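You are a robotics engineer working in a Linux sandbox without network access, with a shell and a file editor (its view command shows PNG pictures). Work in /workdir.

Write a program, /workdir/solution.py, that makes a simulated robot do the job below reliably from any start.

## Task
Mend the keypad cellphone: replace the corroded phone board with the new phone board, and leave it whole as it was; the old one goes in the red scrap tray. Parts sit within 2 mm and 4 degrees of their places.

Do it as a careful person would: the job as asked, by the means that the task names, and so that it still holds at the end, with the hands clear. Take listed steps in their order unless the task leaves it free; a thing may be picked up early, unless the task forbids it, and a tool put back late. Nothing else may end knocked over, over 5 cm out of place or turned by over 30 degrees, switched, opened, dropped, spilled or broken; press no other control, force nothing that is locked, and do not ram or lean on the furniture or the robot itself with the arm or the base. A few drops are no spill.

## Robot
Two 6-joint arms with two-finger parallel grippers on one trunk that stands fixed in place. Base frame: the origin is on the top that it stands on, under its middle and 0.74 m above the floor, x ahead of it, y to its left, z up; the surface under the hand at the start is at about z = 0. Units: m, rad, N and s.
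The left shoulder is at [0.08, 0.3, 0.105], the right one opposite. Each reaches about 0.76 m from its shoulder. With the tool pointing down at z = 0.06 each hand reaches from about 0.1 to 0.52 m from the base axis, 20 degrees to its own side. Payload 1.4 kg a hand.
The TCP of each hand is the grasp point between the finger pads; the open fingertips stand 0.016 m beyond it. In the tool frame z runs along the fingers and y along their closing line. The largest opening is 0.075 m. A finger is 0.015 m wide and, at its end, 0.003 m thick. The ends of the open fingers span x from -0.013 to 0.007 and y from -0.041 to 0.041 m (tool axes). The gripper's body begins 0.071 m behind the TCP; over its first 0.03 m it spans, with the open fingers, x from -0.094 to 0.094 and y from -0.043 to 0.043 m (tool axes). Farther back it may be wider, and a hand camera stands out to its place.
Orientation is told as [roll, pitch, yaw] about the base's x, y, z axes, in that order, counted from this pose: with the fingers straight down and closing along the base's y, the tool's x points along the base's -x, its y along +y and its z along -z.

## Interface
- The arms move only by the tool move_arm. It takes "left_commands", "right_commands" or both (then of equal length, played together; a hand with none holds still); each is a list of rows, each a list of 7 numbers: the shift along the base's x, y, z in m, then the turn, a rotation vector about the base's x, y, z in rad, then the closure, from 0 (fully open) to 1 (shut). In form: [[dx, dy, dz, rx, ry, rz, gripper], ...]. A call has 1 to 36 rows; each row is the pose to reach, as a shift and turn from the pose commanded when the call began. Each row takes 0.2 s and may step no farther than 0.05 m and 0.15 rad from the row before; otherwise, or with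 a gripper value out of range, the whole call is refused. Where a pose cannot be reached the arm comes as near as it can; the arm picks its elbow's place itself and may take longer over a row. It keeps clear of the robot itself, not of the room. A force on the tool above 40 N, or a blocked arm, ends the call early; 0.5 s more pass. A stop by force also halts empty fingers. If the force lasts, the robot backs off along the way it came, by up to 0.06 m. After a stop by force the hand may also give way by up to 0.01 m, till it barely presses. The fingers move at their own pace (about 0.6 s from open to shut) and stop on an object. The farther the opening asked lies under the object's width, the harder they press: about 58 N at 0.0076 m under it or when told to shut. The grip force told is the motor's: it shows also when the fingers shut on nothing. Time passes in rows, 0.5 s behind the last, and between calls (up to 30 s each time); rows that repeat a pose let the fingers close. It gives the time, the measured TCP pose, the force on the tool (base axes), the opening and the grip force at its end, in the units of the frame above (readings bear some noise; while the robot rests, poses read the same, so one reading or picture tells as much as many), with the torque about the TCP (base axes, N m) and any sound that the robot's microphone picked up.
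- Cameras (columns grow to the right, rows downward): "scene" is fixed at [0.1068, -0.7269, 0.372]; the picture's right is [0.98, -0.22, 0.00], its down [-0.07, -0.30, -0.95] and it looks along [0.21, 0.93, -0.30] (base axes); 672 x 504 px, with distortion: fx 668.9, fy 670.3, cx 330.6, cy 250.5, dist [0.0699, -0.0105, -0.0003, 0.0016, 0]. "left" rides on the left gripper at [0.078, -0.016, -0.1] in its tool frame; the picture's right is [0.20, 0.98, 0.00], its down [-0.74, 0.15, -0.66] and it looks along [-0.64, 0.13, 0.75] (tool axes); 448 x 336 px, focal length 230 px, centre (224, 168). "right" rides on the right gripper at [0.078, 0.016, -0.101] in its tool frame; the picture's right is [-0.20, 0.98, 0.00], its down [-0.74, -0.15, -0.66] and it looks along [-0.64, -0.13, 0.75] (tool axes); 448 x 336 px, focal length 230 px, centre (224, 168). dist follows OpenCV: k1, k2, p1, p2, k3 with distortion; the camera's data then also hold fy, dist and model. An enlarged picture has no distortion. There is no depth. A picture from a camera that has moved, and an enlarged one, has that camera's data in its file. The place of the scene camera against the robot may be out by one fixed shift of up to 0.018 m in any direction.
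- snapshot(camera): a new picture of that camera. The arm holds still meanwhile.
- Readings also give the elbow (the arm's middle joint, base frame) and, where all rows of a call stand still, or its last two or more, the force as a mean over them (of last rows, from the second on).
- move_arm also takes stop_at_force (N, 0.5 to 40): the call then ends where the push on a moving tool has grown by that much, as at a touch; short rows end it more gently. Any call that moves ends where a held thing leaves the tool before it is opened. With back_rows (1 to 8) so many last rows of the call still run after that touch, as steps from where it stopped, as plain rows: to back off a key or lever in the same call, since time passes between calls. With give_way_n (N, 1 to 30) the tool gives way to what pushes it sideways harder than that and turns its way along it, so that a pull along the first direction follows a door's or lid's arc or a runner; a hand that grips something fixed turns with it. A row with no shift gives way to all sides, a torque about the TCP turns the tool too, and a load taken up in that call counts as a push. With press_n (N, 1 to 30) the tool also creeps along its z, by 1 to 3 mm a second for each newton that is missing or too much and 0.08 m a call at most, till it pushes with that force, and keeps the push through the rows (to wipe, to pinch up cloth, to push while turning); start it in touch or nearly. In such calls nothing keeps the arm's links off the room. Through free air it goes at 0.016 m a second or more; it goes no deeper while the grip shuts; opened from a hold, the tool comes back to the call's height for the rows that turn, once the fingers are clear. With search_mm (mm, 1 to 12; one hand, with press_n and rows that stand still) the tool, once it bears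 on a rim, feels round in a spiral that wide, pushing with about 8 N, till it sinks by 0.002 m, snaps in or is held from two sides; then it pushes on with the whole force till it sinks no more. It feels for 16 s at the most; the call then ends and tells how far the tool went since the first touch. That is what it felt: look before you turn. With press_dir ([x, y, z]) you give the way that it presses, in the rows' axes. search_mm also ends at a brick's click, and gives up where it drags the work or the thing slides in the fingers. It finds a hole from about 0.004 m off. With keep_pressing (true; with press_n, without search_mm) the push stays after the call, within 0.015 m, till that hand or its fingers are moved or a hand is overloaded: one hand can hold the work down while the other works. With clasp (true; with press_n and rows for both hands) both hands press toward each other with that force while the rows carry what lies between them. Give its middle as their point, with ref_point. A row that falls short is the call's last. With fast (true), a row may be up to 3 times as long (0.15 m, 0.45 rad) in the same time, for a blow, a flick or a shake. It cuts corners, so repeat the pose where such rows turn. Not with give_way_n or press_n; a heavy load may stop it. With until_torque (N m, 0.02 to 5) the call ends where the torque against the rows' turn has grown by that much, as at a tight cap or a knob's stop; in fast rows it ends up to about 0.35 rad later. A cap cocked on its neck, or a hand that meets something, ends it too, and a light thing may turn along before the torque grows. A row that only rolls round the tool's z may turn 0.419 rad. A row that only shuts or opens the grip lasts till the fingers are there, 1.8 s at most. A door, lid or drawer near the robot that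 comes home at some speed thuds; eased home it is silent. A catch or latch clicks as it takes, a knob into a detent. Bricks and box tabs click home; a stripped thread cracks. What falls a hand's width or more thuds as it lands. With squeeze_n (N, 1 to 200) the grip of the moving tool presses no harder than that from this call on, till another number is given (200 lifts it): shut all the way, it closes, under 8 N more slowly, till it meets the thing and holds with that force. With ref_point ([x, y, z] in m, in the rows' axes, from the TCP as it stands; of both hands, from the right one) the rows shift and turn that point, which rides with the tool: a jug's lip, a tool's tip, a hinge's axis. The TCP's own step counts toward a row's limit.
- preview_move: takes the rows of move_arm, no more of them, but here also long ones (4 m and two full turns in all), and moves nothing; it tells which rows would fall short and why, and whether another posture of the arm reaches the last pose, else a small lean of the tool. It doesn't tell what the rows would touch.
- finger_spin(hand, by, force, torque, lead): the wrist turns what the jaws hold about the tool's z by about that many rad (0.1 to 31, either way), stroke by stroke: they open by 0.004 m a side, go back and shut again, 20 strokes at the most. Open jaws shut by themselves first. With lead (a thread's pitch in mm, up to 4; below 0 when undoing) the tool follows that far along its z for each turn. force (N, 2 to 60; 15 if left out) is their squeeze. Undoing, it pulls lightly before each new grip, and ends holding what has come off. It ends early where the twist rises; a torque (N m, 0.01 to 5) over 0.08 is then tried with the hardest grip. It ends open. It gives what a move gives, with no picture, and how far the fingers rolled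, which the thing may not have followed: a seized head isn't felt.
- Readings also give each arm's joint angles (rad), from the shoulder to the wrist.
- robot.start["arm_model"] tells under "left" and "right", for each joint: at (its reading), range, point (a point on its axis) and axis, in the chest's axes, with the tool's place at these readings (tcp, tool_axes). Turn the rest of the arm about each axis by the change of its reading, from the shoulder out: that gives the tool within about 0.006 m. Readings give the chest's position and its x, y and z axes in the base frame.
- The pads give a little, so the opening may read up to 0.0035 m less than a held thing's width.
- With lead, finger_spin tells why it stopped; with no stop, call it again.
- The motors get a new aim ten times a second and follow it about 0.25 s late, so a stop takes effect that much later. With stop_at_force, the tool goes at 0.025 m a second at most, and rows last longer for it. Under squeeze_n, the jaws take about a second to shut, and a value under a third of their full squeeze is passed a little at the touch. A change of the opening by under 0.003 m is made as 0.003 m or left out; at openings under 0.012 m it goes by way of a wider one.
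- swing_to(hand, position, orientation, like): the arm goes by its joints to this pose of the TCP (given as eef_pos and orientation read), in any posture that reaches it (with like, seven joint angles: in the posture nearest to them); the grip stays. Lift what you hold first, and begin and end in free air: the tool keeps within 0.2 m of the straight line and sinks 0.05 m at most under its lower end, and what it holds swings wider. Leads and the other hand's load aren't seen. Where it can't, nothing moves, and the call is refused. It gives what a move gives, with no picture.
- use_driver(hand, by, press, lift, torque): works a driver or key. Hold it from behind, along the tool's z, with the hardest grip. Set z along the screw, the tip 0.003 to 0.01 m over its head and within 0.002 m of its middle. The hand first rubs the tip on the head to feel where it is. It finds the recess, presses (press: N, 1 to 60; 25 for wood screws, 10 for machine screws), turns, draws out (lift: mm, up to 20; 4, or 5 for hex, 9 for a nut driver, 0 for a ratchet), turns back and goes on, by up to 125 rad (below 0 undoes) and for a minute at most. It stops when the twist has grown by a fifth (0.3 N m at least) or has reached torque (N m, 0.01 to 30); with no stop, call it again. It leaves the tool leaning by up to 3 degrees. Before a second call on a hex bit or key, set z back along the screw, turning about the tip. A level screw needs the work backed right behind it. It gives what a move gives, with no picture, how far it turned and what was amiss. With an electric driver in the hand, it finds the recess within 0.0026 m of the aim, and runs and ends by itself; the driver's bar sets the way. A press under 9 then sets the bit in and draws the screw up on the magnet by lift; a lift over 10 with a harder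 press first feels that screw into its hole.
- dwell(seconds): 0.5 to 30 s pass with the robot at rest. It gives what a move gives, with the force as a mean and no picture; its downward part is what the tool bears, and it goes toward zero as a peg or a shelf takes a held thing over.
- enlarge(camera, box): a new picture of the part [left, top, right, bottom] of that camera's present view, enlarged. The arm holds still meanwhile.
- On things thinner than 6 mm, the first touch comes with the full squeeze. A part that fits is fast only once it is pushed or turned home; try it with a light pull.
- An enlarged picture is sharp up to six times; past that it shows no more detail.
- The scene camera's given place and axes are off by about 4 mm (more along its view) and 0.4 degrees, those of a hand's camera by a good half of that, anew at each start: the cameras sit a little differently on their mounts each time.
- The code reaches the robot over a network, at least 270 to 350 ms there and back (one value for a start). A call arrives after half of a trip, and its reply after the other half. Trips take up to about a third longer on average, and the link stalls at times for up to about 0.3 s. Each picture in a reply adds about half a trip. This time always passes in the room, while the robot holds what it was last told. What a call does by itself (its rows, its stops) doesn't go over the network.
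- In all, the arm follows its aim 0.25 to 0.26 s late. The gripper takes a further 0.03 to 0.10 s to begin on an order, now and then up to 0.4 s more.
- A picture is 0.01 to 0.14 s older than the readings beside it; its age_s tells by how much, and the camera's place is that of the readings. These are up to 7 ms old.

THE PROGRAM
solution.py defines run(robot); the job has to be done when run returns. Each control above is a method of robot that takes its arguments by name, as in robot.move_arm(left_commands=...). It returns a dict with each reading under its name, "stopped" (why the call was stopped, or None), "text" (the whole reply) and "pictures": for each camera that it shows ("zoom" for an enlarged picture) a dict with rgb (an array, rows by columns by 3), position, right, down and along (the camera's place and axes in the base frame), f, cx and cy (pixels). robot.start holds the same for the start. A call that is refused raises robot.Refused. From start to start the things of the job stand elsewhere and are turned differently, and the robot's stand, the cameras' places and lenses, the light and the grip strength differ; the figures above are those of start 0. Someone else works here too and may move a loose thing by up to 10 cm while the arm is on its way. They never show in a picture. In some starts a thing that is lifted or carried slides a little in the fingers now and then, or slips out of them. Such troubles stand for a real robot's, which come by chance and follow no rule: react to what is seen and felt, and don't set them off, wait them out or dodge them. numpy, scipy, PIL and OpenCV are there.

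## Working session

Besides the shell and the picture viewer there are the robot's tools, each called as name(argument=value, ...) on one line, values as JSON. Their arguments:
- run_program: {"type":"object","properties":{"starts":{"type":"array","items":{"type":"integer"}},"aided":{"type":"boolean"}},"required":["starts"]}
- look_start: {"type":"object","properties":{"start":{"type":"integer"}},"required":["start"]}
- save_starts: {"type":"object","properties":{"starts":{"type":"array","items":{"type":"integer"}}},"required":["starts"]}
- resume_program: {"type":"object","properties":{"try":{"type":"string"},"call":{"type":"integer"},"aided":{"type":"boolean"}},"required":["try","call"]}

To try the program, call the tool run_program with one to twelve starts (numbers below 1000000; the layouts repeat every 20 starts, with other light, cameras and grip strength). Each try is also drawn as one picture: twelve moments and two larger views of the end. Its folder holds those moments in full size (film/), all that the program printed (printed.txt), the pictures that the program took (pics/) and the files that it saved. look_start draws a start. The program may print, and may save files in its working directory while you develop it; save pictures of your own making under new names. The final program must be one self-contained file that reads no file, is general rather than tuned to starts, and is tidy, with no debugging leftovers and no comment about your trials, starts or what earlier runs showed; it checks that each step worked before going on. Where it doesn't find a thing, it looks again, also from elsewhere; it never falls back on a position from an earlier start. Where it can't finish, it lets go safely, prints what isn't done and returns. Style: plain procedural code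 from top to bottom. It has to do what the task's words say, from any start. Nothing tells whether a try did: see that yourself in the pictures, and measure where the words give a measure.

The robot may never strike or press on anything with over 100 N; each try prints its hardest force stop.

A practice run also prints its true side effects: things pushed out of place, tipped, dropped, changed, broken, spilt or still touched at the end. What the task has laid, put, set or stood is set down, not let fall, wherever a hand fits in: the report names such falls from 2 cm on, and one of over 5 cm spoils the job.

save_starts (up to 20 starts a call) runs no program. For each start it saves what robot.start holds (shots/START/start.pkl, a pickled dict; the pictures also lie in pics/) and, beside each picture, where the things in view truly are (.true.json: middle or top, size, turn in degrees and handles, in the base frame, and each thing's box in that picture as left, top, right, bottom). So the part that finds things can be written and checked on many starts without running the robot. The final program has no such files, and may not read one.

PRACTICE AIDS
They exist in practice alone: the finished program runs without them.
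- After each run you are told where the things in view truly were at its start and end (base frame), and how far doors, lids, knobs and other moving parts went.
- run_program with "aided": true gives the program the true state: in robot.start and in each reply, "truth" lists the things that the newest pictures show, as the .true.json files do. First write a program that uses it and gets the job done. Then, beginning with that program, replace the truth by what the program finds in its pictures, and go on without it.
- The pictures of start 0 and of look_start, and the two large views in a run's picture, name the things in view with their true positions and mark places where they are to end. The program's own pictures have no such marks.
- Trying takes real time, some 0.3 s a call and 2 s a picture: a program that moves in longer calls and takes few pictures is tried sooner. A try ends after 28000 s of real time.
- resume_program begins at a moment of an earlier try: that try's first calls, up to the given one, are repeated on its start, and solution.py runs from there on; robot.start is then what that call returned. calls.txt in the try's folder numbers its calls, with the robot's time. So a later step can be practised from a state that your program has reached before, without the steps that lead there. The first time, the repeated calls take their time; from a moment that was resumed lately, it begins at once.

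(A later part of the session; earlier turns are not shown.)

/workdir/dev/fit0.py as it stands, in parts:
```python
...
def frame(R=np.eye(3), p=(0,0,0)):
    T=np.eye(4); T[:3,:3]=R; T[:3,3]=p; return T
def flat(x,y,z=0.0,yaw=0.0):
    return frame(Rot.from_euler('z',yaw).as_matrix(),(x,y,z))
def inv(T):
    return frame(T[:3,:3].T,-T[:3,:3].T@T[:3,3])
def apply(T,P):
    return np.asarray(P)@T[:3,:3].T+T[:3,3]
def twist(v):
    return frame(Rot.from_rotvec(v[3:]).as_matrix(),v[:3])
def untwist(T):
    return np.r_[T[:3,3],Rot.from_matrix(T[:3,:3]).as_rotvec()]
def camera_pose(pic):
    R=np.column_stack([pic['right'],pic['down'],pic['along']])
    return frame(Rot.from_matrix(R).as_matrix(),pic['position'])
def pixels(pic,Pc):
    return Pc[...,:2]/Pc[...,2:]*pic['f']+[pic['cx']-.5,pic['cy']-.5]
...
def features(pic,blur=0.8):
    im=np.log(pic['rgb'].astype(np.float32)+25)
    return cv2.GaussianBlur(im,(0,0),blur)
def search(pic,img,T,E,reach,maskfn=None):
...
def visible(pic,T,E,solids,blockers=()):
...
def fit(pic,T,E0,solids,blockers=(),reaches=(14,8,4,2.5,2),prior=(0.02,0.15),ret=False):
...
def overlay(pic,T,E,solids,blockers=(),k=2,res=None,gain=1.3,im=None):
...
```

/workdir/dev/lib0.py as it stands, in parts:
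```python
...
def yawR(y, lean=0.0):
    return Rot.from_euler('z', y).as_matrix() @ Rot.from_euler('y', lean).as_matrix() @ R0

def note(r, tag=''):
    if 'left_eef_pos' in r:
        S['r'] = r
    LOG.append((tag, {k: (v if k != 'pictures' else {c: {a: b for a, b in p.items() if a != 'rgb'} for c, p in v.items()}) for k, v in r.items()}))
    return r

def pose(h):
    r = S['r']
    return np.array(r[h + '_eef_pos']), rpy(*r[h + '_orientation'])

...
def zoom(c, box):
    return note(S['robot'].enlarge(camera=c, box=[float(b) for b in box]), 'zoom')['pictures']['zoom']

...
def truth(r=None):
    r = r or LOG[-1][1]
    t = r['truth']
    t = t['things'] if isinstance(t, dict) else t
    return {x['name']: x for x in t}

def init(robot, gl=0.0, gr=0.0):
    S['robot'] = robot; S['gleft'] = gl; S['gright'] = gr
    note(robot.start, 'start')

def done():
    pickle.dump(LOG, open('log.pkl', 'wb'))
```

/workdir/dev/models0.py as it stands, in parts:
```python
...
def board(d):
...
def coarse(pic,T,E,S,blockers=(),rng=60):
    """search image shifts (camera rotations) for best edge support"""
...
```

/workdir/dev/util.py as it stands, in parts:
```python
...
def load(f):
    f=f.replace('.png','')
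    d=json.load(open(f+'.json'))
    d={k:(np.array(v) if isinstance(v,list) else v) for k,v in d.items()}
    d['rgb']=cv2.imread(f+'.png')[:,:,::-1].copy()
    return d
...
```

View /workdir/pics/a.png

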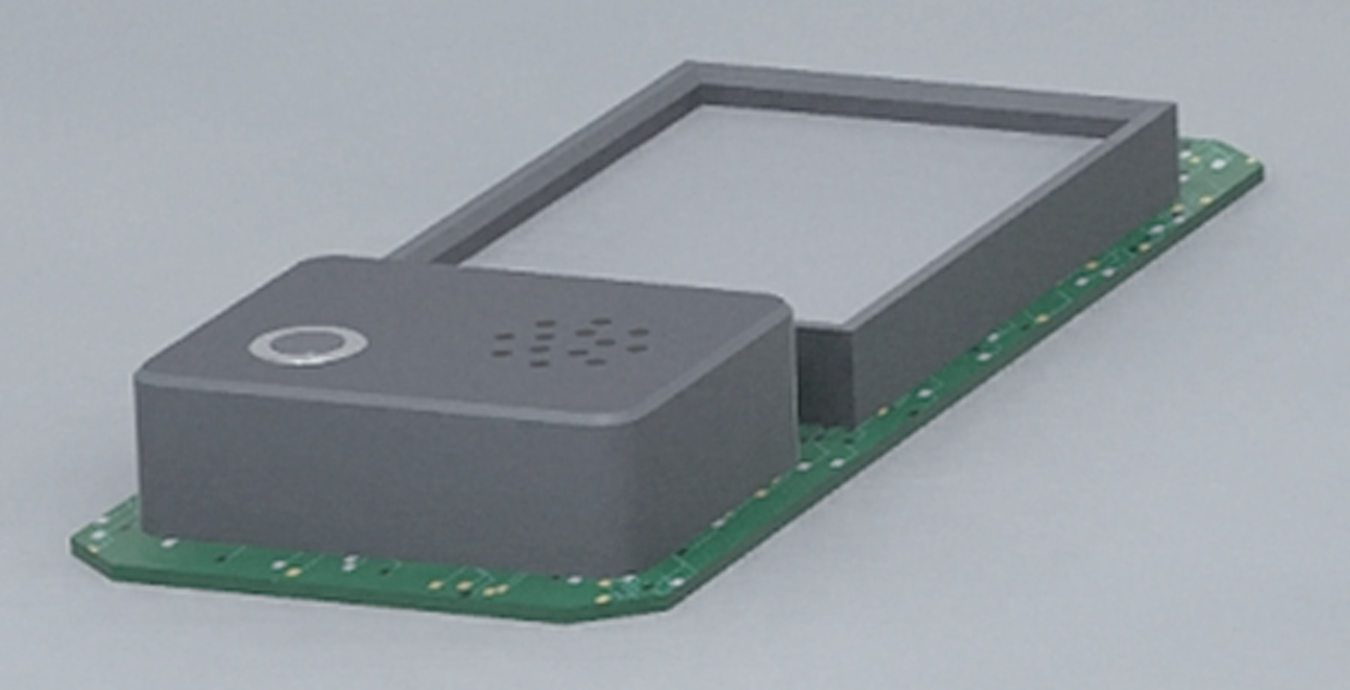

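```bash
cd /workdir/dev; cat > ba.py <<'EOF'
from util import load
from fit0 import *
from scipy.optimize import least_squares
def bundle(build,D,free,views,rounds=4,reach=(5,3,2.5,2),scalefix=None,sig=0.6):
    """views: list of dict(p,T,blockers,prior)"""
    D=dict(D); D0=dict(D)
    for rd in range(rounds):
        E,S=build(D); obs=[]
        for v in views:
            r=fit(v['p'],v['T'],E,S,v.get('bl',()),reaches=(reach[rd],2.5) if rd else (reach[0]+3,reach[0],2.5),prior=v.get('prior',(.02,.1)),ret=True)
            v['T']=r['T']; v['res']=r
            idx=np.where(visible(v['p'],r['T'],E,S,v.get('bl',())))[0]
            u,n,pos,st=search(v['p'],features(v['p']),r['T'],E[idx],reach[rd])
            sc=st*np.exp(-.5*(pos/(reach[rd]*.7))**2); k=sc.argmax(1); i=np.arange(len(idx)); ok=sc[i,k]>.1
            obs.append((idx[ok],(u+n*pos[i,k][:,None])[ok],n[ok],st[i,k][ok]))
        nf=len(free)
        def res(x,Ecache={}):
            d=dict(D); d.update(zip(free,x[:nf]))
            key=tuple(x[:nf])
            if key not in Ecache: Ecache.clear(); Ecache[key]=build(d)[0]
            E=Ecache[key]; out=[]
            for j,(v,(idx,u,n,w)) in enumerate(zip(views,obs)):
                t=x[nf+6*j:nf+6*j+6]*1e-3*[1,1,1,10,10,10]
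                out.append(((pixels(v['p'],apply(v['T']@twist(t),E[idx,:3]))-u)*n).sum(1)*np.sqrt(w))
                pr=v.get('prior',(.02,.1)); out.append(t/([pr[0]]*3+[pr[1]]*3))
            out.append((x[:nf]-[D0[k] for k in free])*0.5)
            return np.concatenate(out)
        x0=np.r_[[D[k] for k in free],np.zeros(6*len(views))]
        r=least_squares(res,x0,loss='cauchy',f_scale=sig,max_nfev=12,diff_step=None)
        D.update(zip(free,r.x[:nf]))
        for j,v in enumerate(views): v['T']=v['T']@twist(r.x[nf+6*j:nf+6*j+6]*1e-3*[1,1,1,10,10,10])
        print(rd,round(r.cost,1),{k:round(float(D[k]),2) for k in free},flush=True)
    return D
def sheet(views,build,D,fn,nc=2,size=(672,504)):
    E,S=build(D); ims=[]
    for v in views:
        r=fit(v['p'],v['T'],E,S,v.get('bl',()),reaches=(2,),ret=True,prior=v.get('prior',(.02,.1)))
        ims.append(cv2.resize(overlay(v['p'],r['T'],E,S,v.get('bl',()),res=r),size,interpolation=cv2.INTER_AREA))
    while len(ims)%nc: ims.append(ims[0]*0)
    cv2.imwrite(fn,np.vstack([np.hstack(ims[i:i+nc]) for i in range(0,len(ims),nc)]))
EOF
cat > t3.py <<'EOF'
from ba import *
from models0 import *
import pickle
D.update(plz=6,scz=6.5,jz=18,cvz0=14,frz=8.5,flz=6.2,gz=8.8,pcz=1.2)
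V=pickle.load(open('views1.pkl','rb')); T1,T2=pickle.load(open('side.pkl','rb'))
vr=[];vb=[]
for name,f,T in V:
    p=load(f)
    if '_left' in f: continue
    if f.endswith('15/pics/004_zoom'): T=T1
    if f.endswith('15/pics/003_zoom'): T=T2
    if f.endswith('start4/pics/025_zoom') or f.endswith('start4/pics/028_zoom'):
        T=inv(camera_pose(p))@flat(.458,.208,0,np.radians(-72)); T=coarse(p,T,*board(D))
    (vr if name=='rig' else vb).append(dict(p=p,T=T,f=f,prior=(.02,.1) if p['f']<1500 else (.01,.005)))
D=bundle(rig,D,'plx ply plz scx scy scr scz jx jy jz cvy cvr cvz0 clx cly clo cli clz'.split(),vr)
D=bundle(board,D,'pcy pcc pck spx0 spx1 spy spr spz blx bly blo bli blz frx0 frx1 fry frz flx0 flx1 fly flz gx0 gx1 gw gy gz'.split(),vb)
pickle.dump((D,vr,vb),open('ba1.pkl','wb'))
for v in vr+vb:
    W=flat(.375,.03 if 'start0' in v['f'] else .08,0,-np.pi/2) if any(v is x for x in vr) else flat(*{'t0':(.285,.206,0,np.radians(59)),'t4':(.458,.208,0,np.radians(-72)),'15':(.502,.358,0,np.radians(25))}[v['f'][-16:-14]])
    p=v['p'];C=W@inv(v['T']); err=untwist(C@inv(camera_pose(p)))
    print(v['f'][-25:],round(v['res']['share'],2),round(v['res']['rms'],2),'cam dp',((C[:3,3]-p['position'])*1000).round(1),'drot',np.degrees(err[3:]).round(2))
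sheet([vr[i] for i in (0,4,6,7)],rig,D,'../pics/a.png'); sheet([vb[i] for i in (1,2,3,4,5,7)],board,D,'../pics/b.png')
EOF
time python3 t3.py
```

```text
0 301.9 {'plx': 102.49, 'ply': 32.08, 'plz': 5.71, 'scx': 95.85, 'scy': 23.07, 'scr': 2.29, 'scz': 6.56, 'jx': 75.9, 'jy': 14.95, 'jz': 18.37, 'cvy': 27.02, 'cvr': 8.03, 'cvz0': 13.9, 'clx': -41.95, 'cly': 8.97, 'clo': 5.44, 'cli': 3.63, 'clz': 35.34}
1 216.0 {'plx': 102.44, 'ply': 32.4, 'plz': 6.38, 'scx': 95.78, 'scy': 23.07, 'scr': 2.27, 'scz': 6.48, 'jx': 75.9, 'jy': 14.85, 'jz': 18.41, 'cvy': 27.0, 'cvr': 8.01, 'cvz0': 13.81, 'clx': -41.97, 'cly': 9.01, 'clo': 5.48, 'cli': 3.7, 'clz': 35.31}
2 147.8 {'plx': 102.42, 'ply': 32.47, 'plz': 6.51, 'scx': 95.69, 'scy': 23.12, 'scr': 2.27, 'scz': 6.53, 'jx': 75.93, 'jy': 14.87, 'jz': 18.2, 'cvy': 27.01, 'cvr': 7.98, 'cvz0': 13.87, 'clx': -41.97, 'cly': 9.0, 'clo': 5.47, 'cli': 3.69, 'clz': 35.33}
3 119.1 {'plx': 102.41, 'ply': 32.48, 'plz': 6.54, 'scx': 95.66, 'scy': 23.1, 'scr': 2.3, 'scz': 6.59, 'jx': 75.94, 'jy': 14.89, 'jz': 18.08, 'cvy': 27.01, 'cvr': 7.97, 'cvz0': 13.88, 'clx': -41.97, 'cly': 9.0, 'clo': 5.47, 'cli': 3.69, 'clz': 35.33}
0 271.3 {'pcy': 22.33, 'pcc': 4.95, 'pck': 11.78, 'spx0': -50.82, 'spx1': -20.8, 'spy': 18.87, 'spr': 2.8, 'spz': 13.17, 'blx': -41.82, 'bly': 8.96, 'blo': 3.96, 'bli': 2.41, 'blz': 13.99, 'frx0': -15.2, 'frx1': 42.97, 'fry': 19.51, 'frz': 9.32, 'flx0': -12.89, 'flx1': 40.69, 'fly': 17.25, 'flz': 6.75, 'gx0': -16.72, 'gx1': -12.8, 'gw': 1.38, 'gy': 4.96, 'gz': 9.45}
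1 192.0 {'pcy': 22.33, 'pcc': 4.95, 'pck': 11.79, 'spx0': -50.79, 'spx1': -20.8, 'spy': 18.86, 'spr': 2.71, 'spz': 13.16, 'blx': -41.81, 'bly': 8.94, 'blo': 4.01, 'bli': 2.47, 'blz': 14.0, 'frx0': -15.19, 'frx1': 43.01, 'fry': 19.51, 'frz': 9.33, 'flx0': -12.9, 'flx1': 40.71, 'fly': 17.25, 'flz': 6.75, 'gx0': -16.72, 'gx1': -12.97, 'gw': 1.37, 'gy': 4.97, 'gz': 9.43}
2 173.7 {'pcy': 22.33, 'pcc': 4.95, 'pck': 11.8, 'spx0': -50.78, 'spx1': -20.79, 'spy': 18.86, 'spr': 2.74, 'spz': 13.16, 'blx': -41.8, 'bly': 8.94, 'blo': 4.01, 'bli': 2.47, 'blz': 14.01, 'frx0': -15.18, 'frx1': 43.02, 'fry': 19.51, 'frz': 9.33, 'flx0': -12.89, 'flx1': 40.71, 'fly': 17.25, 'flz': 6.75, 'gx0': -16.71, 'gx1': -12.96, 'gw': 1.38, 'gy': 4.96, 'gz': 9.44}
3 162.5 {'pcy': 22.33, 'pcc': 4.96, 'pck': 11.8, 'spx0': -50.78, 'spx1': -20.79, 'spy': 18.86, 'spr': 2.73, 'spz': 13.16, 'blx': -41.8, 'bly': 8.94, 'blo': 4.01, 'bli': 2.47, 'blz': 14.01, 'frx0': -15.18, 'frx1': 43.02, 'fry': 19.51, 'frz': 9.33, 'flx0': -12.89, 'flx1': 40.72, 'fly': 17.25, 'flz': 6.75, 'gx0': -16.71, 'gx1': -12.95, 'gw': 1.38, 'gy': 4.96, 'gz': 9.44}
/005_start0/pics/006_zoom 0.83 0.3 cam dp [25.1  7.3  3.4] drot [ 2.75  4.37 -5.02]
/006_start4/pics/003_zoom 0.94 0.18 cam dp [ 7.7 -8.   4.4] drot [-0.04  0.28 -0.02]
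/006_start4/pics/004_zoom 0.94 0.22 cam dp [ 8.2 -8.4  5.3] drot [-0.02  0.33 -0.02]
/006_start4/pics/005_zoom 0.91 0.23 cam dp [ 9.2 -7.   5.3] drot [-0.1   0.38 -0.04]
/006_start4/pics/011_zoom 0.88 0.23 cam dp [2.  3.1 1. ] drot [ 0.12  0.64 -1.84]
/006_start4/pics/014_zoom 0.82 0.28 cam dp [-6.7  1.4 -2. ] drot [-0.16 -1.5  -2.16]
/006_start4/pics/018_zoom 0.81 0.3 cam dp [-8.9 -1.1 -3.3] drot [-0.01 -1.8  -2.28]
004_start15/pics/004_zoom 0.43 0.2 cam dp [ 44.6  27.3 -14.6] drot [0.69 0.39 1.25]
/005_start0/pics/016_zoom 0.91 0.35 cam dp [19.7 -0.2 -3.1] drot [ 1.95  3.94 -4.97]
/005_start0/pics/021_zoom 0.83 0.37 cam dp [19.5 -0.8 -1.9] drot [ 2.25  4.23 -5.09]
/006_start4/pics/006_zoom 0.98 0.31 cam dp [24.  -1.1  6.4] drot [-0.3   1.23 -0.47]
/006_start4/pics/021_zoom 0.9 0.29 cam dp [3.4 1.8 1.7] drot [-0.52  1.56 -2.53]
/006_start4/pics/025_zoom 0.84 0.24 cam dp [1.4 0.7 2.2] drot [-0.29  0.81 -2.61]
/006_start4/pics/028_zoom 0.9 0.19 cam dp [-0.5 -0.9  1.6] drot [-0.34  0.77 -2.67]
/006_start4/pics/032_zoom 0.86 0.27 cam dp [ 1.8 -0.2  1.5] drot [-0.67  1.12 -2.32]
004_start15/pics/003_zoom 0.91 0.25 cam dp [ 4.7 33.8 -1.6] drot [ 0.13  0.19 -0.54]
real	0m12.423s
user	0m18.668s
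sys	0m0.284s
```

View /workdir/pics/b.png

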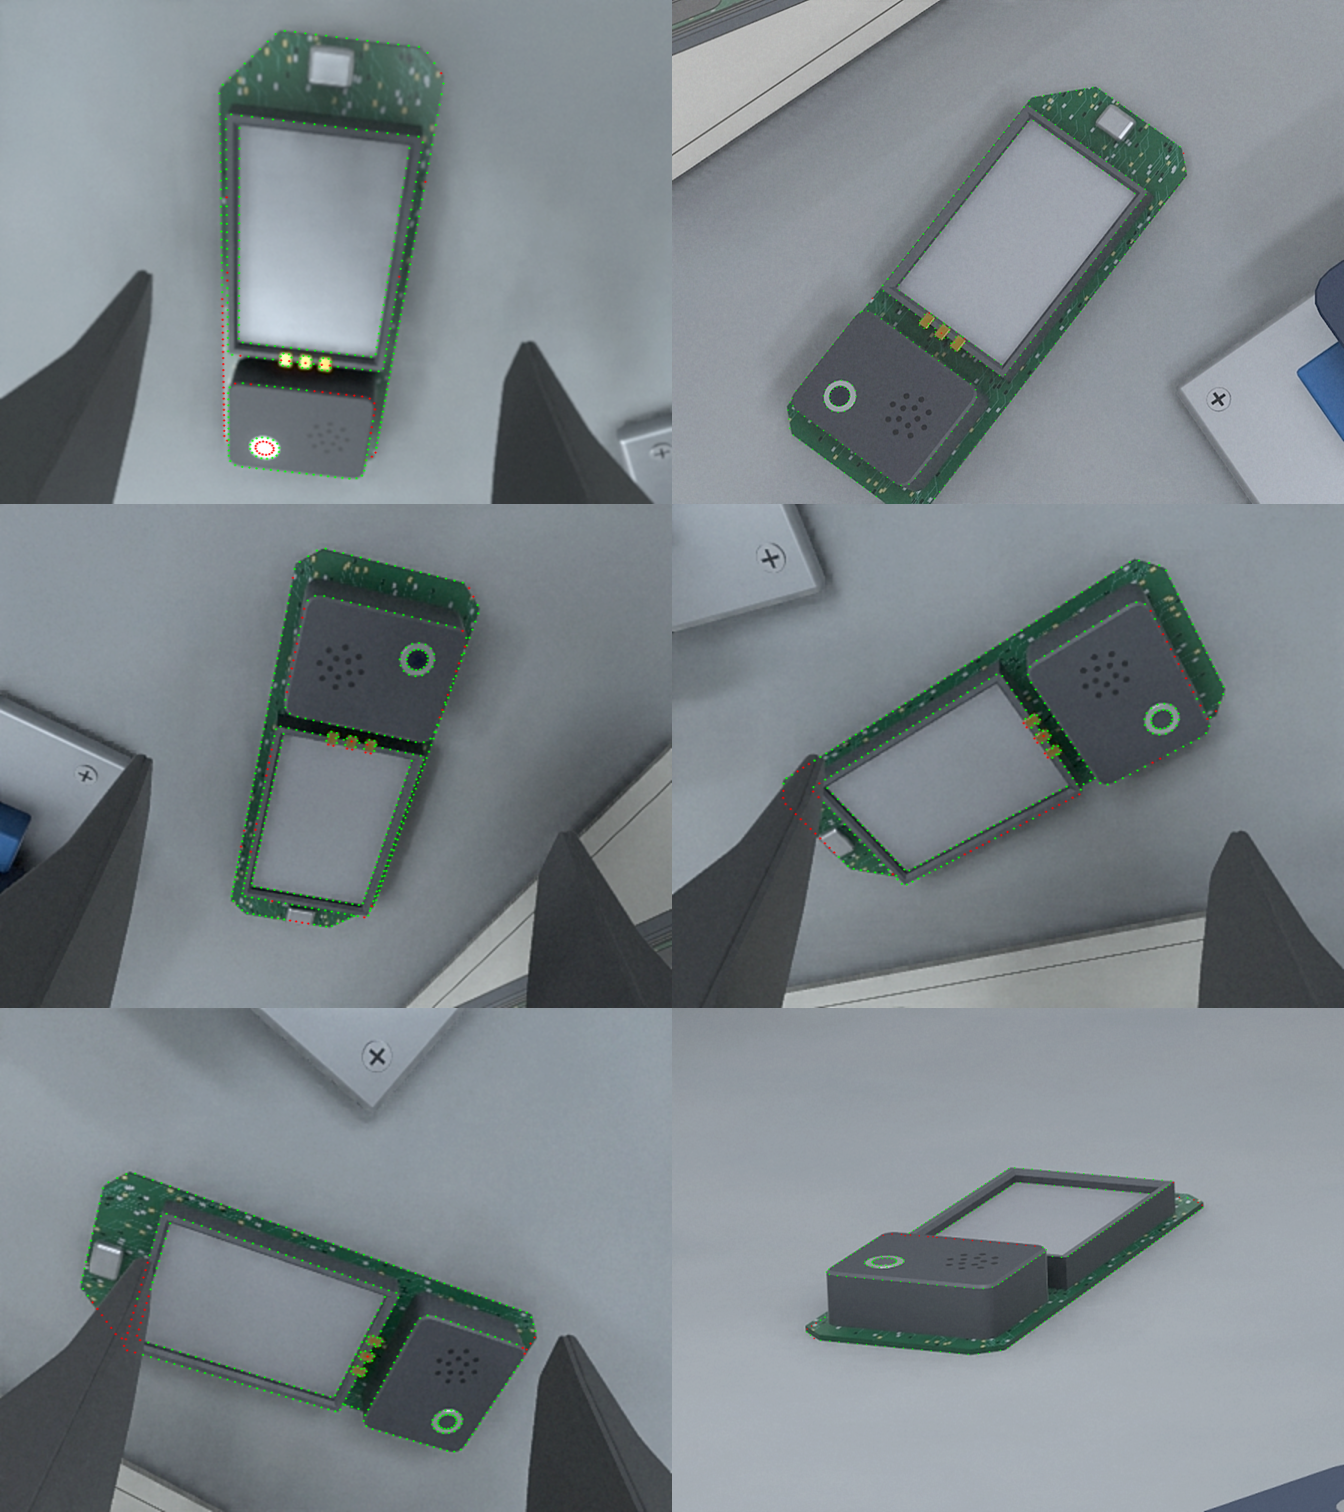

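```bash
cd /workdir/dev; cat > kin0.py <<'EOF'
USED=[0,1,3,4,5,6]
def make_arm(start,h):
    m=start['arm_model'][h]
    chest=np.array(start['chest position'])
    ax=np.array(m['axis'])[USED]; ax/=np.linalg.norm(ax,axis=1,keepdims=True)
    return dict(at=np.array(m['at'])[USED],range=np.array(m['range'])[USED],point=np.array(m['point'])[USED]+chest,axis=ax,
                tool=frame(Rot.from_matrix(np.array(m['tool_axes']).T).as_matrix(),np.array(m['tcp'])+chest))
def fk(arm,q,jac=False):
    T=np.eye(4); ax=[]; pt=[]
    for a,p,d in zip(arm['axis'],arm['point'],q-arm['at']):
        ax.append(T[:3,:3]@a); pt.append(apply(T,p))
        R=Rot.from_rotvec(a*d).as_matrix()
        T=T@frame(R,p-R@p)
    T=T@arm['tool']
    if not jac: return T
    ax=np.array(ax)
    return T,np.vstack([np.cross(ax,T[:3,3]-np.array(pt)).T,ax.T])
def gap(A,B):
    return np.r_[A[:3,3]-B[:3,3],Rot.from_matrix(A[:3,:3]@B[:3,:3].T).as_rotvec()]
def ik(arm,T,q):
    q=np.array(q,float)
    for i in range(40):
        F,J=fk(arm,q,True); e=gap(T,F)
        if np.abs(e).max()<1e-6: break
        d=np.linalg.solve(J.T@J+1e-6*np.eye(6),J.T@e)
        q+=d/max(1,np.abs(d).max()/0.4)
    return q
EOF
cat > t4.py <<'EOF'
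from fit0 import *
exec(open('kin0.py').read())
import pickle
np.set_printoptions(precision=4,suppress=True,linewidth=200)
R0=np.diag([-1.,1,-1])
for run in ['005_start0','006_start4']:
    L=pickle.load(open(f'../runs/{run}/log.pkl','rb'))
    arm=make_arm(L[0][1],'left')
    for tag,r in L:
        if 'left_eef_pos' in r:
            T=frame(Rot.from_euler('xyz',r['left_orientation']).as_matrix()@R0,r['left_eef_pos']); q=np.array(r['left_joint angles'])[USED]
            print((gap(T,fk(arm,q))*1000).round(1),((ik(arm,T,q)-q)*1000).round(1))
        for c,p in r['pictures'].items():
            if c=='left': print('   cam',untwist(inv(T)@camera_pose(p)))
EOF
python3 t4.py
```

```text
[-0.1 -0.1  0.3 -0.1  0.4 -0.1] [ 0.2 -0.1 -1.1  1.5 -0.1  0.2]
   cam [ 0.0789 -0.0163 -0.1012 -0.5984 -0.4892  1.3034]
[-0.3  0.3  0.1  0.3 -0.2 -1.3] [ 0.2 -2.   2.6 -0.6  0.3 -1.1]
[-0.2  0.4  0.4  0.8 -0.   0.3] [-0.  -1.3  0.5  1.2  0.7  0.2]
[ 0.  -0.   0.3  0.  -0.7  0.3] [ 0.1 -0.1 -1.2  0.8  0.5  0.4]
   cam [ 0.078  -0.017  -0.1013 -0.5999 -0.4888  1.3048]
[-0.3 -0.2  0.2 -1.1  0.2 -1. ] [ 0.5 -1.2  1.2 -0.6 -0.9 -0.5]
[-0.4  0.   0.3 -0.3  0.6 -0. ] [ 0.3 -1.2  1.   0.5 -0.7  0.3]
[-0.1 -0.6  0.3 -1.   1.1 -0. ] [ 0.5  1.9 -4.6  2.9 -1.5  0.5]
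   cam [ 0.0781 -0.0168 -0.1008 -0.6042 -0.489   1.305 ]
[ 0.2  0.2  0.2 -0.2 -0.3  1.7] [-1.2 -0.1 -0.8  0.5 -0.   0.5]
   cam [ 0.0784 -0.0142 -0.1005 -0.5919 -0.5001  1.3286]
[-0.1  0.4  0.   1.  -0.8  0.2] [-0.3 -1.   1.  -0.1  1.3 -0. ]
[-0.3 -0.3  0.3 -0.1 -0.1 -2.1] [ 1.8 -1.2 -0.1  1.2 -0.  -0.3]
   cam [ 0.0781 -0.0153 -0.1006 -0.61   -0.482   1.3065]
[-0.7  0.2 -0.  -0.4  2.3 -0.1] [-0.1 -1.   0.7  2.1 -1.6 -0.1]
[-0.4 -0.4  0.6 -0.1 -0.6 -2. ] [ 1.6  0.1 -2.3  1.5  0.2 -0.6]
   cam [ 0.0784 -0.0177 -0.1008 -0.6055 -0.4829  1.2908]
[-0.1 -0.6 -0.   0.   0.1 -2.1] [ 1.7 -0.4  0.7 -0.2  0.  -0.4]
   cam [ 0.078  -0.0165 -0.101  -0.6008 -0.4872  1.3023]
[-0.   0.1  0.2  0.5 -1.  -0.9] [-0.1 -1.   0.3 -0.4  0.  -1. ]
[ 0.1  0.2  0.2  1.2  0.7 -0.3] [-0.2  1.  -1.9  2.2  0.5 -0.6]
   cam [ 0.078  -0.0143 -0.1011 -0.5965 -0.4924  1.3165]
[ 0.4 -0.1  0.1 -0.8 -1.6 -2.1] [-0.  -0.3 -0.3 -1.1  0.3 -2.2]
   cam [ 0.0776 -0.0194 -0.1012 -0.6014 -0.4758  1.2815]
[ 0.7  0.1 -0.2  1.8 -1.1  0.1] [-0.4  2.3 -2.8  0.6  2.1 -0.3]
   cam [ 0.0775 -0.0194 -0.101  -0.6038 -0.4795  1.2801]
[-0.1 -0.2 -0.1  0.  -0.5  0.8] [ 0.5 -0.4  1.2 -1.2  0.2  1.3]
   cam [ 0.0777 -0.012  -0.1004 -0.5993 -0.4974  1.3297]
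[ 0.4  0.  -0.  -0.2 -2.  -0.1] [-0.1 -0.4  0.5 -2.   0.3 -0.2]
   cam [ 0.0775 -0.0188 -0.1014 -0.6021 -0.4787  1.2849]
[-0.1 -0.3 -0.4  0.4  1.8 -1.7] [ 1.   2.  -1.4  1.3  0.1 -0.7]
   cam [ 0.078  -0.0192 -0.1011 -0.6039 -0.4807  1.2814]
[-0.   0.5  0.  -0.2  1.4 -0.1] [-1.4  0.9 -1.5  1.9 -0.4 -1.5]
   cam [ 0.0785 -0.0197 -0.1009 -0.6044 -0.4802  1.2777]
```

```bash
cd /workdir/dev; cat > lib1.py <<'EOF'

def qread(h):
    return np.array(S['r'][h + '_joint angles'])[USED]
def Tread(h):
    p, R = pose(h); return frame(R, p)
def swing(h, T):
    o = Rot.from_matrix(T[:3,:3] @ R0.T).as_euler('xyz')
    r = note(S['robot'].swing_to(hand=h, position=[float(x) for x in T[:3,3]], orientation=[float(x) for x in o]), 'swing')
    S['cmd' + h] = T.copy()
    return r
def send(h, Ts, g=None, tag=None, **kw):
    if g is not None: S['g' + h] = g
    rows = [[*map(float, gap(T, S['cmd' + h])), float(S['g' + h])] for T in Ts]
    r = note(S['robot'].move_arm(**{h + '_commands': rows}, **kw), tag or ('send', Ts[-1]))
    S['cmd' + h] = Ts[-1].copy()
    return r
EOF
cat > e3.py <<'EOF'

def run(robot):
    init(robot)
    T = truth()
    c = np.array(T['blue back cover']['centre'])
    h = 'left'
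    arm = make_arm(robot.start, h)
    T0 = frame(yawR(-np.pi/2, 0.0), [c[0]-0.01, c[1]+0.03, 0.105])
    q0 = ik(arm, T0, qread(h))
    swing(h, T0)
    print(S['r']['text'])
    print('q0', q0)
    def rep(tag, qc):
        print(tag, S['r']['t'], 'cmd', ((qc-q0)*1000).round(0), 'e', ((qread(h)-qc)*1000).round(0), 'F', S['r']['left_wrist_force'], S['r']['left_ft_torque'])
    rep('swing', q0)
    for i in range(3):
        note(robot.dwell(seconds=0.5), 'dwell'); rep('dwell', q0)
    sg = np.array([1, -1, 1, -1, 1, 1]) * [0.6, 1, 1, 1, 1, 2]
    seq = list(range(1, 7)) + list(range(5, -7, -1)) + list(range(-5, 1))
    for j, k in enumerate(seq):
        qc = q0 + sg * k * 0.008
        send(h, [fk(arm, qc)], tag=('q', qc)); rep('step', qc)
        if j % 3 == 2:
            note(robot.dwell(seconds=1.0), ('dw', qc)); rep('dwell', qc)
            zoom(h, [100, 0, 380, 210])
    for k in (4, -4, 0):
        qc = q0 + sg * k * 0.008
        send(h, [fk(arm, qc)], tag=('q', qc)); rep('big', qc)
        for i in range(3):
            note(robot.dwell(seconds=0.5), ('dw', qc)); rep('dwell', qc)
    for rep_ in range(2):
        amp = [0.05, -0.042, 0.035, -0.028, 0.022, -0.016, 0.011, -0.006, 0.003, 0] if rep_ == 0 else [-0.05, 0.042, -0.035, 0.028, -0.022, 0.016, -0.011, 0.006, -0.003, 0]
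        send(h, [fk(arm, q0 + sg * a) for a in amp for _ in range(2)], tag=('q', q0)); rep('dither', q0)
        note(robot.dwell(seconds=1.0), ('dw', q0)); rep('dwell', q0)
        zoom(h, [100, 0, 380, 210])
    done()
EOF
cat lib0.py fit0.py kin0.py lib1.py e3.py > ../solution.py
```

```text
(no output)
```

run_program(starts=[0,4], aided=true)

```text
start 0: the program crashed; ended at 67 s after 57 calls; force stops 0; side effects: none; picture: runs/007_start0/film.png
truly, at the start (base frame, m): new phone board middle [0.285, 0.206, 0.007], turned 59.0 degrees; blue back cover middle [0.375, 0.03, 0.028], turned -90.0 degrees; scrap top [0.264, -0.092, 0.004], turned -95.0 degrees; red scrap tray middle [0.264, -0.092, 0.013], turned -95.0 degrees; leaflet middle [0.612, 0.045, 0.133], turned -87.0 degrees
truly, at the end (base frame, m): new phone board middle [0.285, 0.206, 0.007], turned 59.0 degrees; blue back cover middle [0.375, 0.03, 0.028], turned -90.0 degrees; scrap top [0.264, -0.092, 0.004], turned -95.0 degrees; red scrap tray middle [0.264, -0.092, 0.013], turned -95.0 degrees; leaflet middle [0.612, 0.045, 0.133], turned -87.0 degrees
] e [-10.  27. -21.  23. -21. -20.] F [7.8, -5.8, 2.6] [-0.03, 0.15, -0.06]
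dwell 50.3 cmd [0. 0. 0. 0. 0. 0.] e [-10.  27. -16.  19. -19. -19.] F [8.3, -6.0, 3.6] [-0.01, 0.12, -0.07]
big 51.8 cmd [ 19. -32.  32. -32.  32.  64.] e [ -6.  36. -18.  25. -25. -23.] F [7.4, -6.5, 3.7] [0.01, 0.15, -0.03]
dwell 53.2 cmd [ 19. -32.  32. -32.  32.  64.] e [ -6.  35. -14.  20. -20. -14.] F [8.0, -7.4, 3.4] [0.03, 0.15, -0.05]
dwell 54.5 cmd [ 19. -32.  32. -32.  32.  64.] e [ -6.  33. -13.  20. -20. -14.] F [7.9, -7.3, 2.7] [0.04, 0.17, -0.08]
dwell 55.9 cmd [ 19. -32.  32. -32.  32.  64.] e [ -6.  33. -13.  20. -20. -14.] F [8.1, -6.5, 3.1] [0.0, 0.13, -0.07]
big 57.0 cmd [-19.  32. -32.  32. -32. -64.] e [  4. -31.  25. -30.  23.  32.] F [-8.3, 5.6, -3.2] [-0.02, -0.12, 0.08]
dwell 58.3 cmd [-19.  32. -32.  32. -32. -64.] e [  4. -28.  25. -23.  20.  16.] F [-7.6, 6.0, -3.5] [0.01, -0.15, 0.08]
dwell 59.7 cmd [-19.  32. -32.  32. -32. -64.] e [  4. -26.  23. -23.  18.  16.] F [-7.1, 5.5, -3.8] [-0.04, -0.16, 0.07]
dwell 61.0 cmd [-19.  32. -32.  32. -32. -64.] e [  4. -26.  23. -23.  18.  16.] F [-7.8, 6.2, -3.1] [0.0, -0.16, 0.09]
big 62.1 cmd [0. 0. 0. 0. 0. 0.] e [-10.   6. -10.  11.  -9. -20.] F [4.6, -2.8, 2.0] [-0.03, 0.01, -0.04]
dwell 63.5 cmd [0. 0. 0. 0. 0. 0.] e [ -8.   6. -10.  11.  -9. -13.] F [5.2, -2.5, 1.8] [0.03, 0.05, -0.06]
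dwell 64.8 cmd [0. 0. 0. 0. 0. 0.] e [ -8.   6. -10.  11.  -9. -13.] F [4.4, -2.4, 1.0] [0.03, 0.06, -0.05]
dwell 66.2 cmd [0. 0. 0. 0. 0. 0.] e [ -8.   6.  -9.  11.  -9. -13.] F [4.2, -2.2, 2.0] [0.01, 0.07, -0.08]
Traceback (most recent call last):
  File "solution.py", line 266, in run
    send(h, [fk(arm, q0 + sg * a) for a in amp for _ in range(2)], tag=('q', q0)); rep('dither', q0)
    ~~~~^^^^^^^^^^^^^^^^^^^^^^^^^^^^^^^^^^^^^^^^^^^^^^^^^^^^^^^^^^^^^^^^^^^^^^^^^
  File "solution.py", line 231, in send
    r = note(S['robot'].move_arm(**{h + '_commands': rows}, **kw), tag or ('send', Ts[-1]))
             ~~~~~~~~~~~~~~~~~~~^^^^^^^^^^^^^^^^^^^^^^^^^^^^^^^^^
Refused: row 3 steps farther than a row can; nothing moved

start 4: the program crashed; ended at 64 s after 57 calls; force stops 0; side effects: none; picture: runs/007_start4/film.png
truly, at the start (base frame, m): new phone board middle [0.458, 0.208, 0.007], turned -72.0 degrees; blue back cover middle [0.375, 0.08, 0.028], turned -90.0 degrees; scrap top [0.281, -0.175, 0.004], turned -65.0 degrees; red scrap tray middle [0.281, -0.175, 0.013], turned -65.0 degrees; leaflet middle [0.624, 0.06, 0.133], turned -90.0 degrees
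truly, at the end (base frame, m): new phone board middle [0.458, 0.208, 0.007], turned -72.0 degrees; blue back cover middle [0.375, 0.08, 0.028], turned -90.0 degrees; scrap top [0.281, -0.175, 0.004], turned -65.0 degrees; red scrap tray middle [0.281, -0.175, 0.013], turned -65.0 degrees; leaflet middle [0.624, 0.06, 0.133], turned -90.0 degrees
 0.] e [ -8.  22. -15.  18. -19. -20.] F [5.8, -3.5, 2.1] [-0.04, 0.18, -0.08]
dwell 48.3 cmd [0. 0. 0. 0. 0. 0.] e [ -8.  20. -13.  18. -18. -17.] F [5.9, -3.6, 2.5] [-0.02, 0.14, -0.08]
big 49.8 cmd [ 19. -32.  32. -32.  32.  64.] e [ -9.  29. -12.  28. -27. -27.] F [7.6, -4.5, 1.8] [-0.01, 0.12, -0.08]
dwell 51.1 cmd [ 19. -32.  32. -32.  32.  64.] e [ -9.  28. -10.  21. -22. -16.] F [7.4, -4.9, 2.4] [0.02, 0.14, -0.11]
dwell 52.5 cmd [ 19. -32.  32. -32.  32.  64.] e [ -9.  28. -10.  21. -22. -16.] F [7.6, -5.0, 2.9] [-0.01, 0.16, -0.1]
dwell 53.8 cmd [ 19. -32.  32. -32.  32.  64.] e [ -9.  26. -10.  21. -22. -16.] F [6.6, -3.8, 1.5] [-0.02, 0.15, -0.1]
big 54.9 cmd [-19.  32. -32.  32. -32. -64.] e [ 11. -29.  27. -29.  23.  37.] F [-7.1, 4.4, -3.2] [-0.03, -0.14, 0.08]
dwell 56.2 cmd [-19.  32. -32.  32. -32. -64.] e [  9. -28.  26. -26.  18.  19.] F [-7.4, 4.6, -2.8] [0.0, -0.16, 0.07]
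dwell 57.5 cmd [-19.  32. -32.  32. -32. -64.] e [  9. -28.  26. -26.  18.  19.] F [-6.5, 4.4, -3.8] [0.0, -0.2, 0.1]
dwell 58.9 cmd [-19.  32. -32.  32. -32. -64.] e [  9. -28.  26. -26.  18.  19.] F [-6.5, 4.3, -3.0] [0.03, -0.16, 0.09]
big 59.9 cmd [0. 0. 0. 0. 0. 0.] e [ -5.   4.  -6.   3. -11. -18.] F [2.5, 0.2, 1.5] [-0.01, 0.0, -0.08]
dwell 61.2 cmd [0. 0. 0. 0. 0. 0.] e [ -5.   3.  -6.   3. -11. -12.] F [3.2, -0.3, 2.7] [-0.05, 0.04, -0.1]
dwell 62.5 cmd [0. 0. 0. 0. 0. 0.] e [ -5.   3.  -6.   3.  -9. -12.] F [3.7, -1.1, 1.7] [-0.01, 0.01, -0.1]
dwell 63.8 cmd [0. 0. 0. 0. 0. 0.] e [ -5.   3.  -6.   3.  -9. -12.] F [3.2, -1.5, 1.0] [-0.02, 0.01, -0.09]
Traceback (most recent call last):
  File "solution.py", line 266, in run
    send(h, [fk(arm, q0 + sg * a) for a in amp for _ in range(2)], tag=('q', q0)); rep('dither', q0)
    ~~~~^^^^^^^^^^^^^^^^^^^^^^^^^^^^^^^^^^^^^^^^^^^^^^^^^^^^^^^^^^^^^^^^^^^^^^^^^
  File "solution.py", line 231, in send
    r = note(S['robot'].move_arm(**{h + '_commands': rows}, **kw), tag or ('send', Ts[-1]))
             ~~~~~~~~~~~~~~~~~~~^^^^^^^^^^^^^^^^^^^^^^^^^^^^^^^^^
Refused: row 3 steps farther than a row can; nothing moved
```

```bash
cd /workdir/runs; head -75 007_start0/printed.txt | cut -c1-110
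```

```text
t: 1.4
left_eef_pos: [0.3601, 0.0528, 0.1073]
left_orientation: [0.007, -0.035, -1.528]
left_wrist_force: [-8.2, 4.9, -4.0]
left_ft_torque: [-0.13, -0.02, 0.06]
left_grip_width: 0.075
left_grip_force: 0.0
left_joint angles: [0.759, 0.562, 0.0, 1.166, 1.382, 1.552, -0.766]
left_elbow: [0.177, 0.189, 0.3283]
right_eef_pos: [0.3994, -0.2951, 0.1232]
right_orientation: [0.005, 0.007, -0.011]
right_wrist_force: [-0.4, -0.3, -0.1]
right_ft_torque: [0.0, 0.02, 0.02]
right_grip_width: 0.075
right_grip_force: 0.1
right_joint angles: [0.009, 0.445, 0.0, 1.286, 1.417, 1.566, 0.019]
right_elbow: [0.1939, -0.2989, 0.343]
chest position: [0.0001, -0.0, 0.1049]
chest axes: [[1.0, -0.0001, 0.0], [0.0001, 1.0, 0.0], [0.0, 0.0, 1.0]]
q0 [ 0.7499  0.5825  1.1496  1.4096  1.5709 -0.821 ]
swing 1.4 cmd [0. 0. 0. 0. 0. 0.] e [  9. -20.  16. -28. -19.  55.] F [-8.2, 4.9, -4.0] [-0.13, -0.02, 0.06]
dwell 2.7 cmd [0. 0. 0. 0. 0. 0.] e [  6. -18.  14. -21. -16.  13.] F [-6.1, 4.1, -3.0] [-0.13, -0.01, 0.05]
dwell 4.1 cmd [0. 0. 0. 0. 0. 0.] e [  4. -18.  14. -19. -16.  13.] F [-5.8, 5.0, -2.2] [-0.1, 0.0, 0.06]
dwell 5.4 cmd [0. 0. 0. 0. 0. 0.] e [  4. -18.  14. -19. -16.  13.] F [-5.5, 3.5, -2.0] [-0.15, 0.0, 0.09]
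step 6.6 cmd [ 5. -8.  8. -8.  8. 16.] e [  1. -10.   4. -13. -20.  -1.] F [-0.9, 0.5, 0.7] [-0.1, 0.08, 0.04]
step 7.7 cmd [ 10. -16.  16. -16.  16.  32.] e [ -0.  -2.  -5.  -3. -20. -14.] F [2.3, -2.4, 1.9] [-0.07, 0.05
step 8.9 cmd [ 14. -24.  24. -24.  24.  48.] e [ -5.   6. -13.   3. -22. -21.] F [3.9, -3.0, 2.6] [-0.06, 0.07
dwell 10.8 cmd [ 14. -24.  24. -24.  24.  48.] e [ -3.   6. -13.   3. -21. -16.] F [1.9, -3.3, 2.7] [-0.05, 0.
step 12.4 cmd [ 19. -32.  32. -32.  32.  64.] e [ -8.  15. -21.  11. -20. -16.] F [5.6, -4.5, 3.8] [-0.05, 0.1
step 13.5 cmd [ 24. -40.  40. -40.  40.  80.] e [-10.  22. -22.  19. -21. -18.] F [5.4, -3.6, 2.9] [0.01, 0.1,
step 14.6 cmd [ 29. -48.  48. -48.  48.  96.] e [ -9.  31. -27.  27. -20. -19.] F [7.2, -5.3, 2.9] [0.0, 0.13,
dwell 16.4 cmd [ 29. -48.  48. -48.  48.  96.] e [ -9.  30. -23.  26. -19. -15.] F [7.0, -5.4, 3.4] [0.06, 0.1
step 18.0 cmd [ 24. -40.  40. -40.  40.  80.] e [ -4.  22. -14.  18. -11.   1.] F [2.4, -2.2, 0.1] [-0.02, 0.0
step 19.1 cmd [ 19. -32.  32. -32.  32.  64.] e [-1. 14. -6.  8. -4. 12.] F [2.5, -3.5, 1.0] [0.06, 0.05, 0.06
step 20.2 cmd [ 14. -24.  24. -24.  24.  48.] e [-0.  6.  4.  2.  2. 14.] F [0.5, -0.7, -0.3] [0.08, 0.05, 0.0
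dwell 22.0 cmd [ 14. -24.  24. -24.  24.  48.] e [ 2.  6.  4.  2.  2. 12.] F [0.4, 0.4, -1.2] [0.03, -0.01, 0.
step 23.6 cmd [ 10. -16.  16. -16.  16.  32.] e [ 4. -4. 14. -6. 10. 18.] F [-4.0, 2.0, -2.3] [0.03, -0.05, 0.
step 24.6 cmd [ 5. -8.  8. -8.  8. 16.] e [  8. -12.  18. -14.  16.  18.] F [-7.4, 3.9, -3.4] [-0.03, -0.09, 0
step 25.9 cmd [0. 0. 0. 0. 0. 0.] e [ 11. -20.  18. -17.  19.  16.] F [-6.3, 4.4, -3.4] [0.02, -0.16, 0.05]
dwell 27.7 cmd [0. 0. 0. 0. 0. 0.] e [  7. -20.  18. -17.  17.  15.] F [-5.0, 4.6, -2.6] [0.02, -0.13, 0.06]
step 29.3 cmd [ -5.   8.  -8.   8.  -8. -16.] e [  5. -28.  26. -23.  18.  15.] F [-6.8, 5.7, -4.2] [0.0, -0.1
step 30.5 cmd [-10.  16. -16.  16. -16. -32.] e [  9. -26.  20. -25.  18.  13.] F [-8.7, 6.8, -4.1] [-0.03, -0
step 31.6 cmd [-14.  24. -24.  24. -24. -48.] e [  7. -21.  15. -19.  15.  14.] F [-7.9, 6.9, -4.1] [-0.05, -0
dwell 33.4 cmd [-14.  24. -24.  24. -24. -48.] e [  7. -20.  14. -13.  13.  10.] F [-7.6, 6.5, -4.5] [-0.03, -
step 35.0 cmd [-19.  32. -32.  32. -32. -64.] e [  6. -22.  18. -20.  14.  12.] F [-8.5, 5.0, -3.9] [-0.02, -0
step 36.2 cmd [-24.  40. -40.  40. -40. -80.] e [  9. -25.  23. -24.  19.  14.] F [-6.6, 5.2, -3.7] [0.0, -0.1
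step 37.2 cmd [-29.  48. -48.  48. -48. -96.] e [  9. -23.  17. -18.  20.  16.] F [-9.5, 7.7, -3.7] [0.01, -0.
dwell 39.0 cmd [-29.  48. -48.  48. -48. -96.] e [  9. -21.  17. -16.  20.  15.] F [-7.8, 5.4, -4.3] [0.0, -0.
step 40.6 cmd [-24.  40. -40.  40. -40. -80.] e [  4. -13.   5.  -8.  12.  -0.] F [0.9, -1.9, 1.3] [0.04, -0.0
step 41.7 cmd [-19.  32. -32.  32. -32. -64.] e [  0.  -5.  -4.   0.   6. -12.] F [0.8, 0.0, 0.9] [0.02, 0.01,
step 42.8 cmd [-14.  24. -24.  24. -24. -48.] e [ -2.   3. -12.   8.  -1. -14.] F [3.6, -2.8, 3.2] [0.06, 0.02
dwell 44.6 cmd [-14.  24. -24.  24. -24. -48.] e [ -2.   3. -11.   8.  -1. -12.] F [4.9, -4.4, 2.6] [0.05, 0.0
step 46.2 cmd [-10.  16. -16.  16. -16. -32.] e [ -5.  11. -17.  16.  -9. -21.] F [4.4, -3.7, 2.3] [0.02, 0.08
step 47.3 cmd [ -5.   8.  -8.   8.  -8. -16.] e [ -7.  21. -15.  18. -13. -15.] F [7.1, -4.7, 2.5] [0.01, 0.16
step 48.4 cmd [0. 0. 0. 0. 0. 0.] e [-10.  27. -21.  23. -21. -20.] F [7.8, -5.8, 2.6] [-0.03, 0.15, -0.06]
dwell 50.3 cmd [0. 0. 0. 0. 0. 0.] e [-10.  27. -16.  19. -19. -19.] F [8.3, -6.0, 3.6] [-0.01, 0.12, -0.07]
big 51.8 cmd [ 19. -32.  32. -32.  32.  64.] e [ -6.  36. -18.  25. -25. -23.] F [7.4, -6.5, 3.7] [0.01, 0.15,
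dwell 53.2 cmd [ 19. -32.  32. -32.  32.  64.] e [ -6.  35. -14.  20. -20. -14.] F [8.0, -7.4, 3.4] [0.03, 0.1
dwell 54.5 cmd [ 19. -32.  32. -32.  32.  64.] e [ -6.  33. -13.  20. -20. -14.] F [7.9, -7.3, 2.7] [0.04, 0.1
dwell 55.9 cmd [ 19. -32.  32. -32.  32.  64.] e [ -6.  33. -13.  20. -20. -14.] F [8.1, -6.5, 3.1] [0.0, 0.13
big 57.0 cmd [-19.  32. -32.  32. -32. -64.] e [  4. -31.  25. -30.  23.  32.] F [-8.3, 5.6, -3.2] [-0.02, -0.
dwell 58.3 cmd [-19.  32. -32.  32. -32. -64.] e [  4. -28.  25. -23.  20.  16.] F [-7.6, 6.0, -3.5] [0.01, -0
dwell 59.7 cmd [-19.  32. -32.  32. -32. -64.] e [  4. -26.  23. -23.  18.  16.] F [-7.1, 5.5, -3.8] [-0.04, -
dwell 61.0 cmd [-19.  32. -32.  32. -32. -64.] e [  4. -26.  23. -23.  18.  16.] F [-7.8, 6.2, -3.1] [0.0, -0.
big 62.1 cmd [0. 0. 0. 0. 0. 0.] e [-10.   6. -10.  11.  -9. -20.] F [4.6, -2.8, 2.0] [-0.03, 0.01, -0.04]
dwell 63.5 cmd [0. 0. 0. 0. 0. 0.] e [ -8.   6. -10.  11.  -9. -13.] F [5.2, -2.5, 1.8] [0.03, 0.05, -0.06]
dwell 64.8 cmd [0. 0. 0. 0. 0. 0.] e [ -8.   6. -10.  11.  -9. -13.] F [4.4, -2.4, 1.0] [0.03, 0.06, -0.05]
dwell 66.2 cmd [0. 0. 0. 0. 0. 0.] e [ -8.   6.  -9.  11.  -9. -13.] F [4.2, -2.2, 2.0] [0.01, 0.07, -0.08]
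Traceback (most recent call last):
  File "solution.py", line 266, in run
    send(h, [fk(arm, q0 + sg * a) for a in amp for _ in range(2)], tag=('q', q0)); rep('dither', q0)
```

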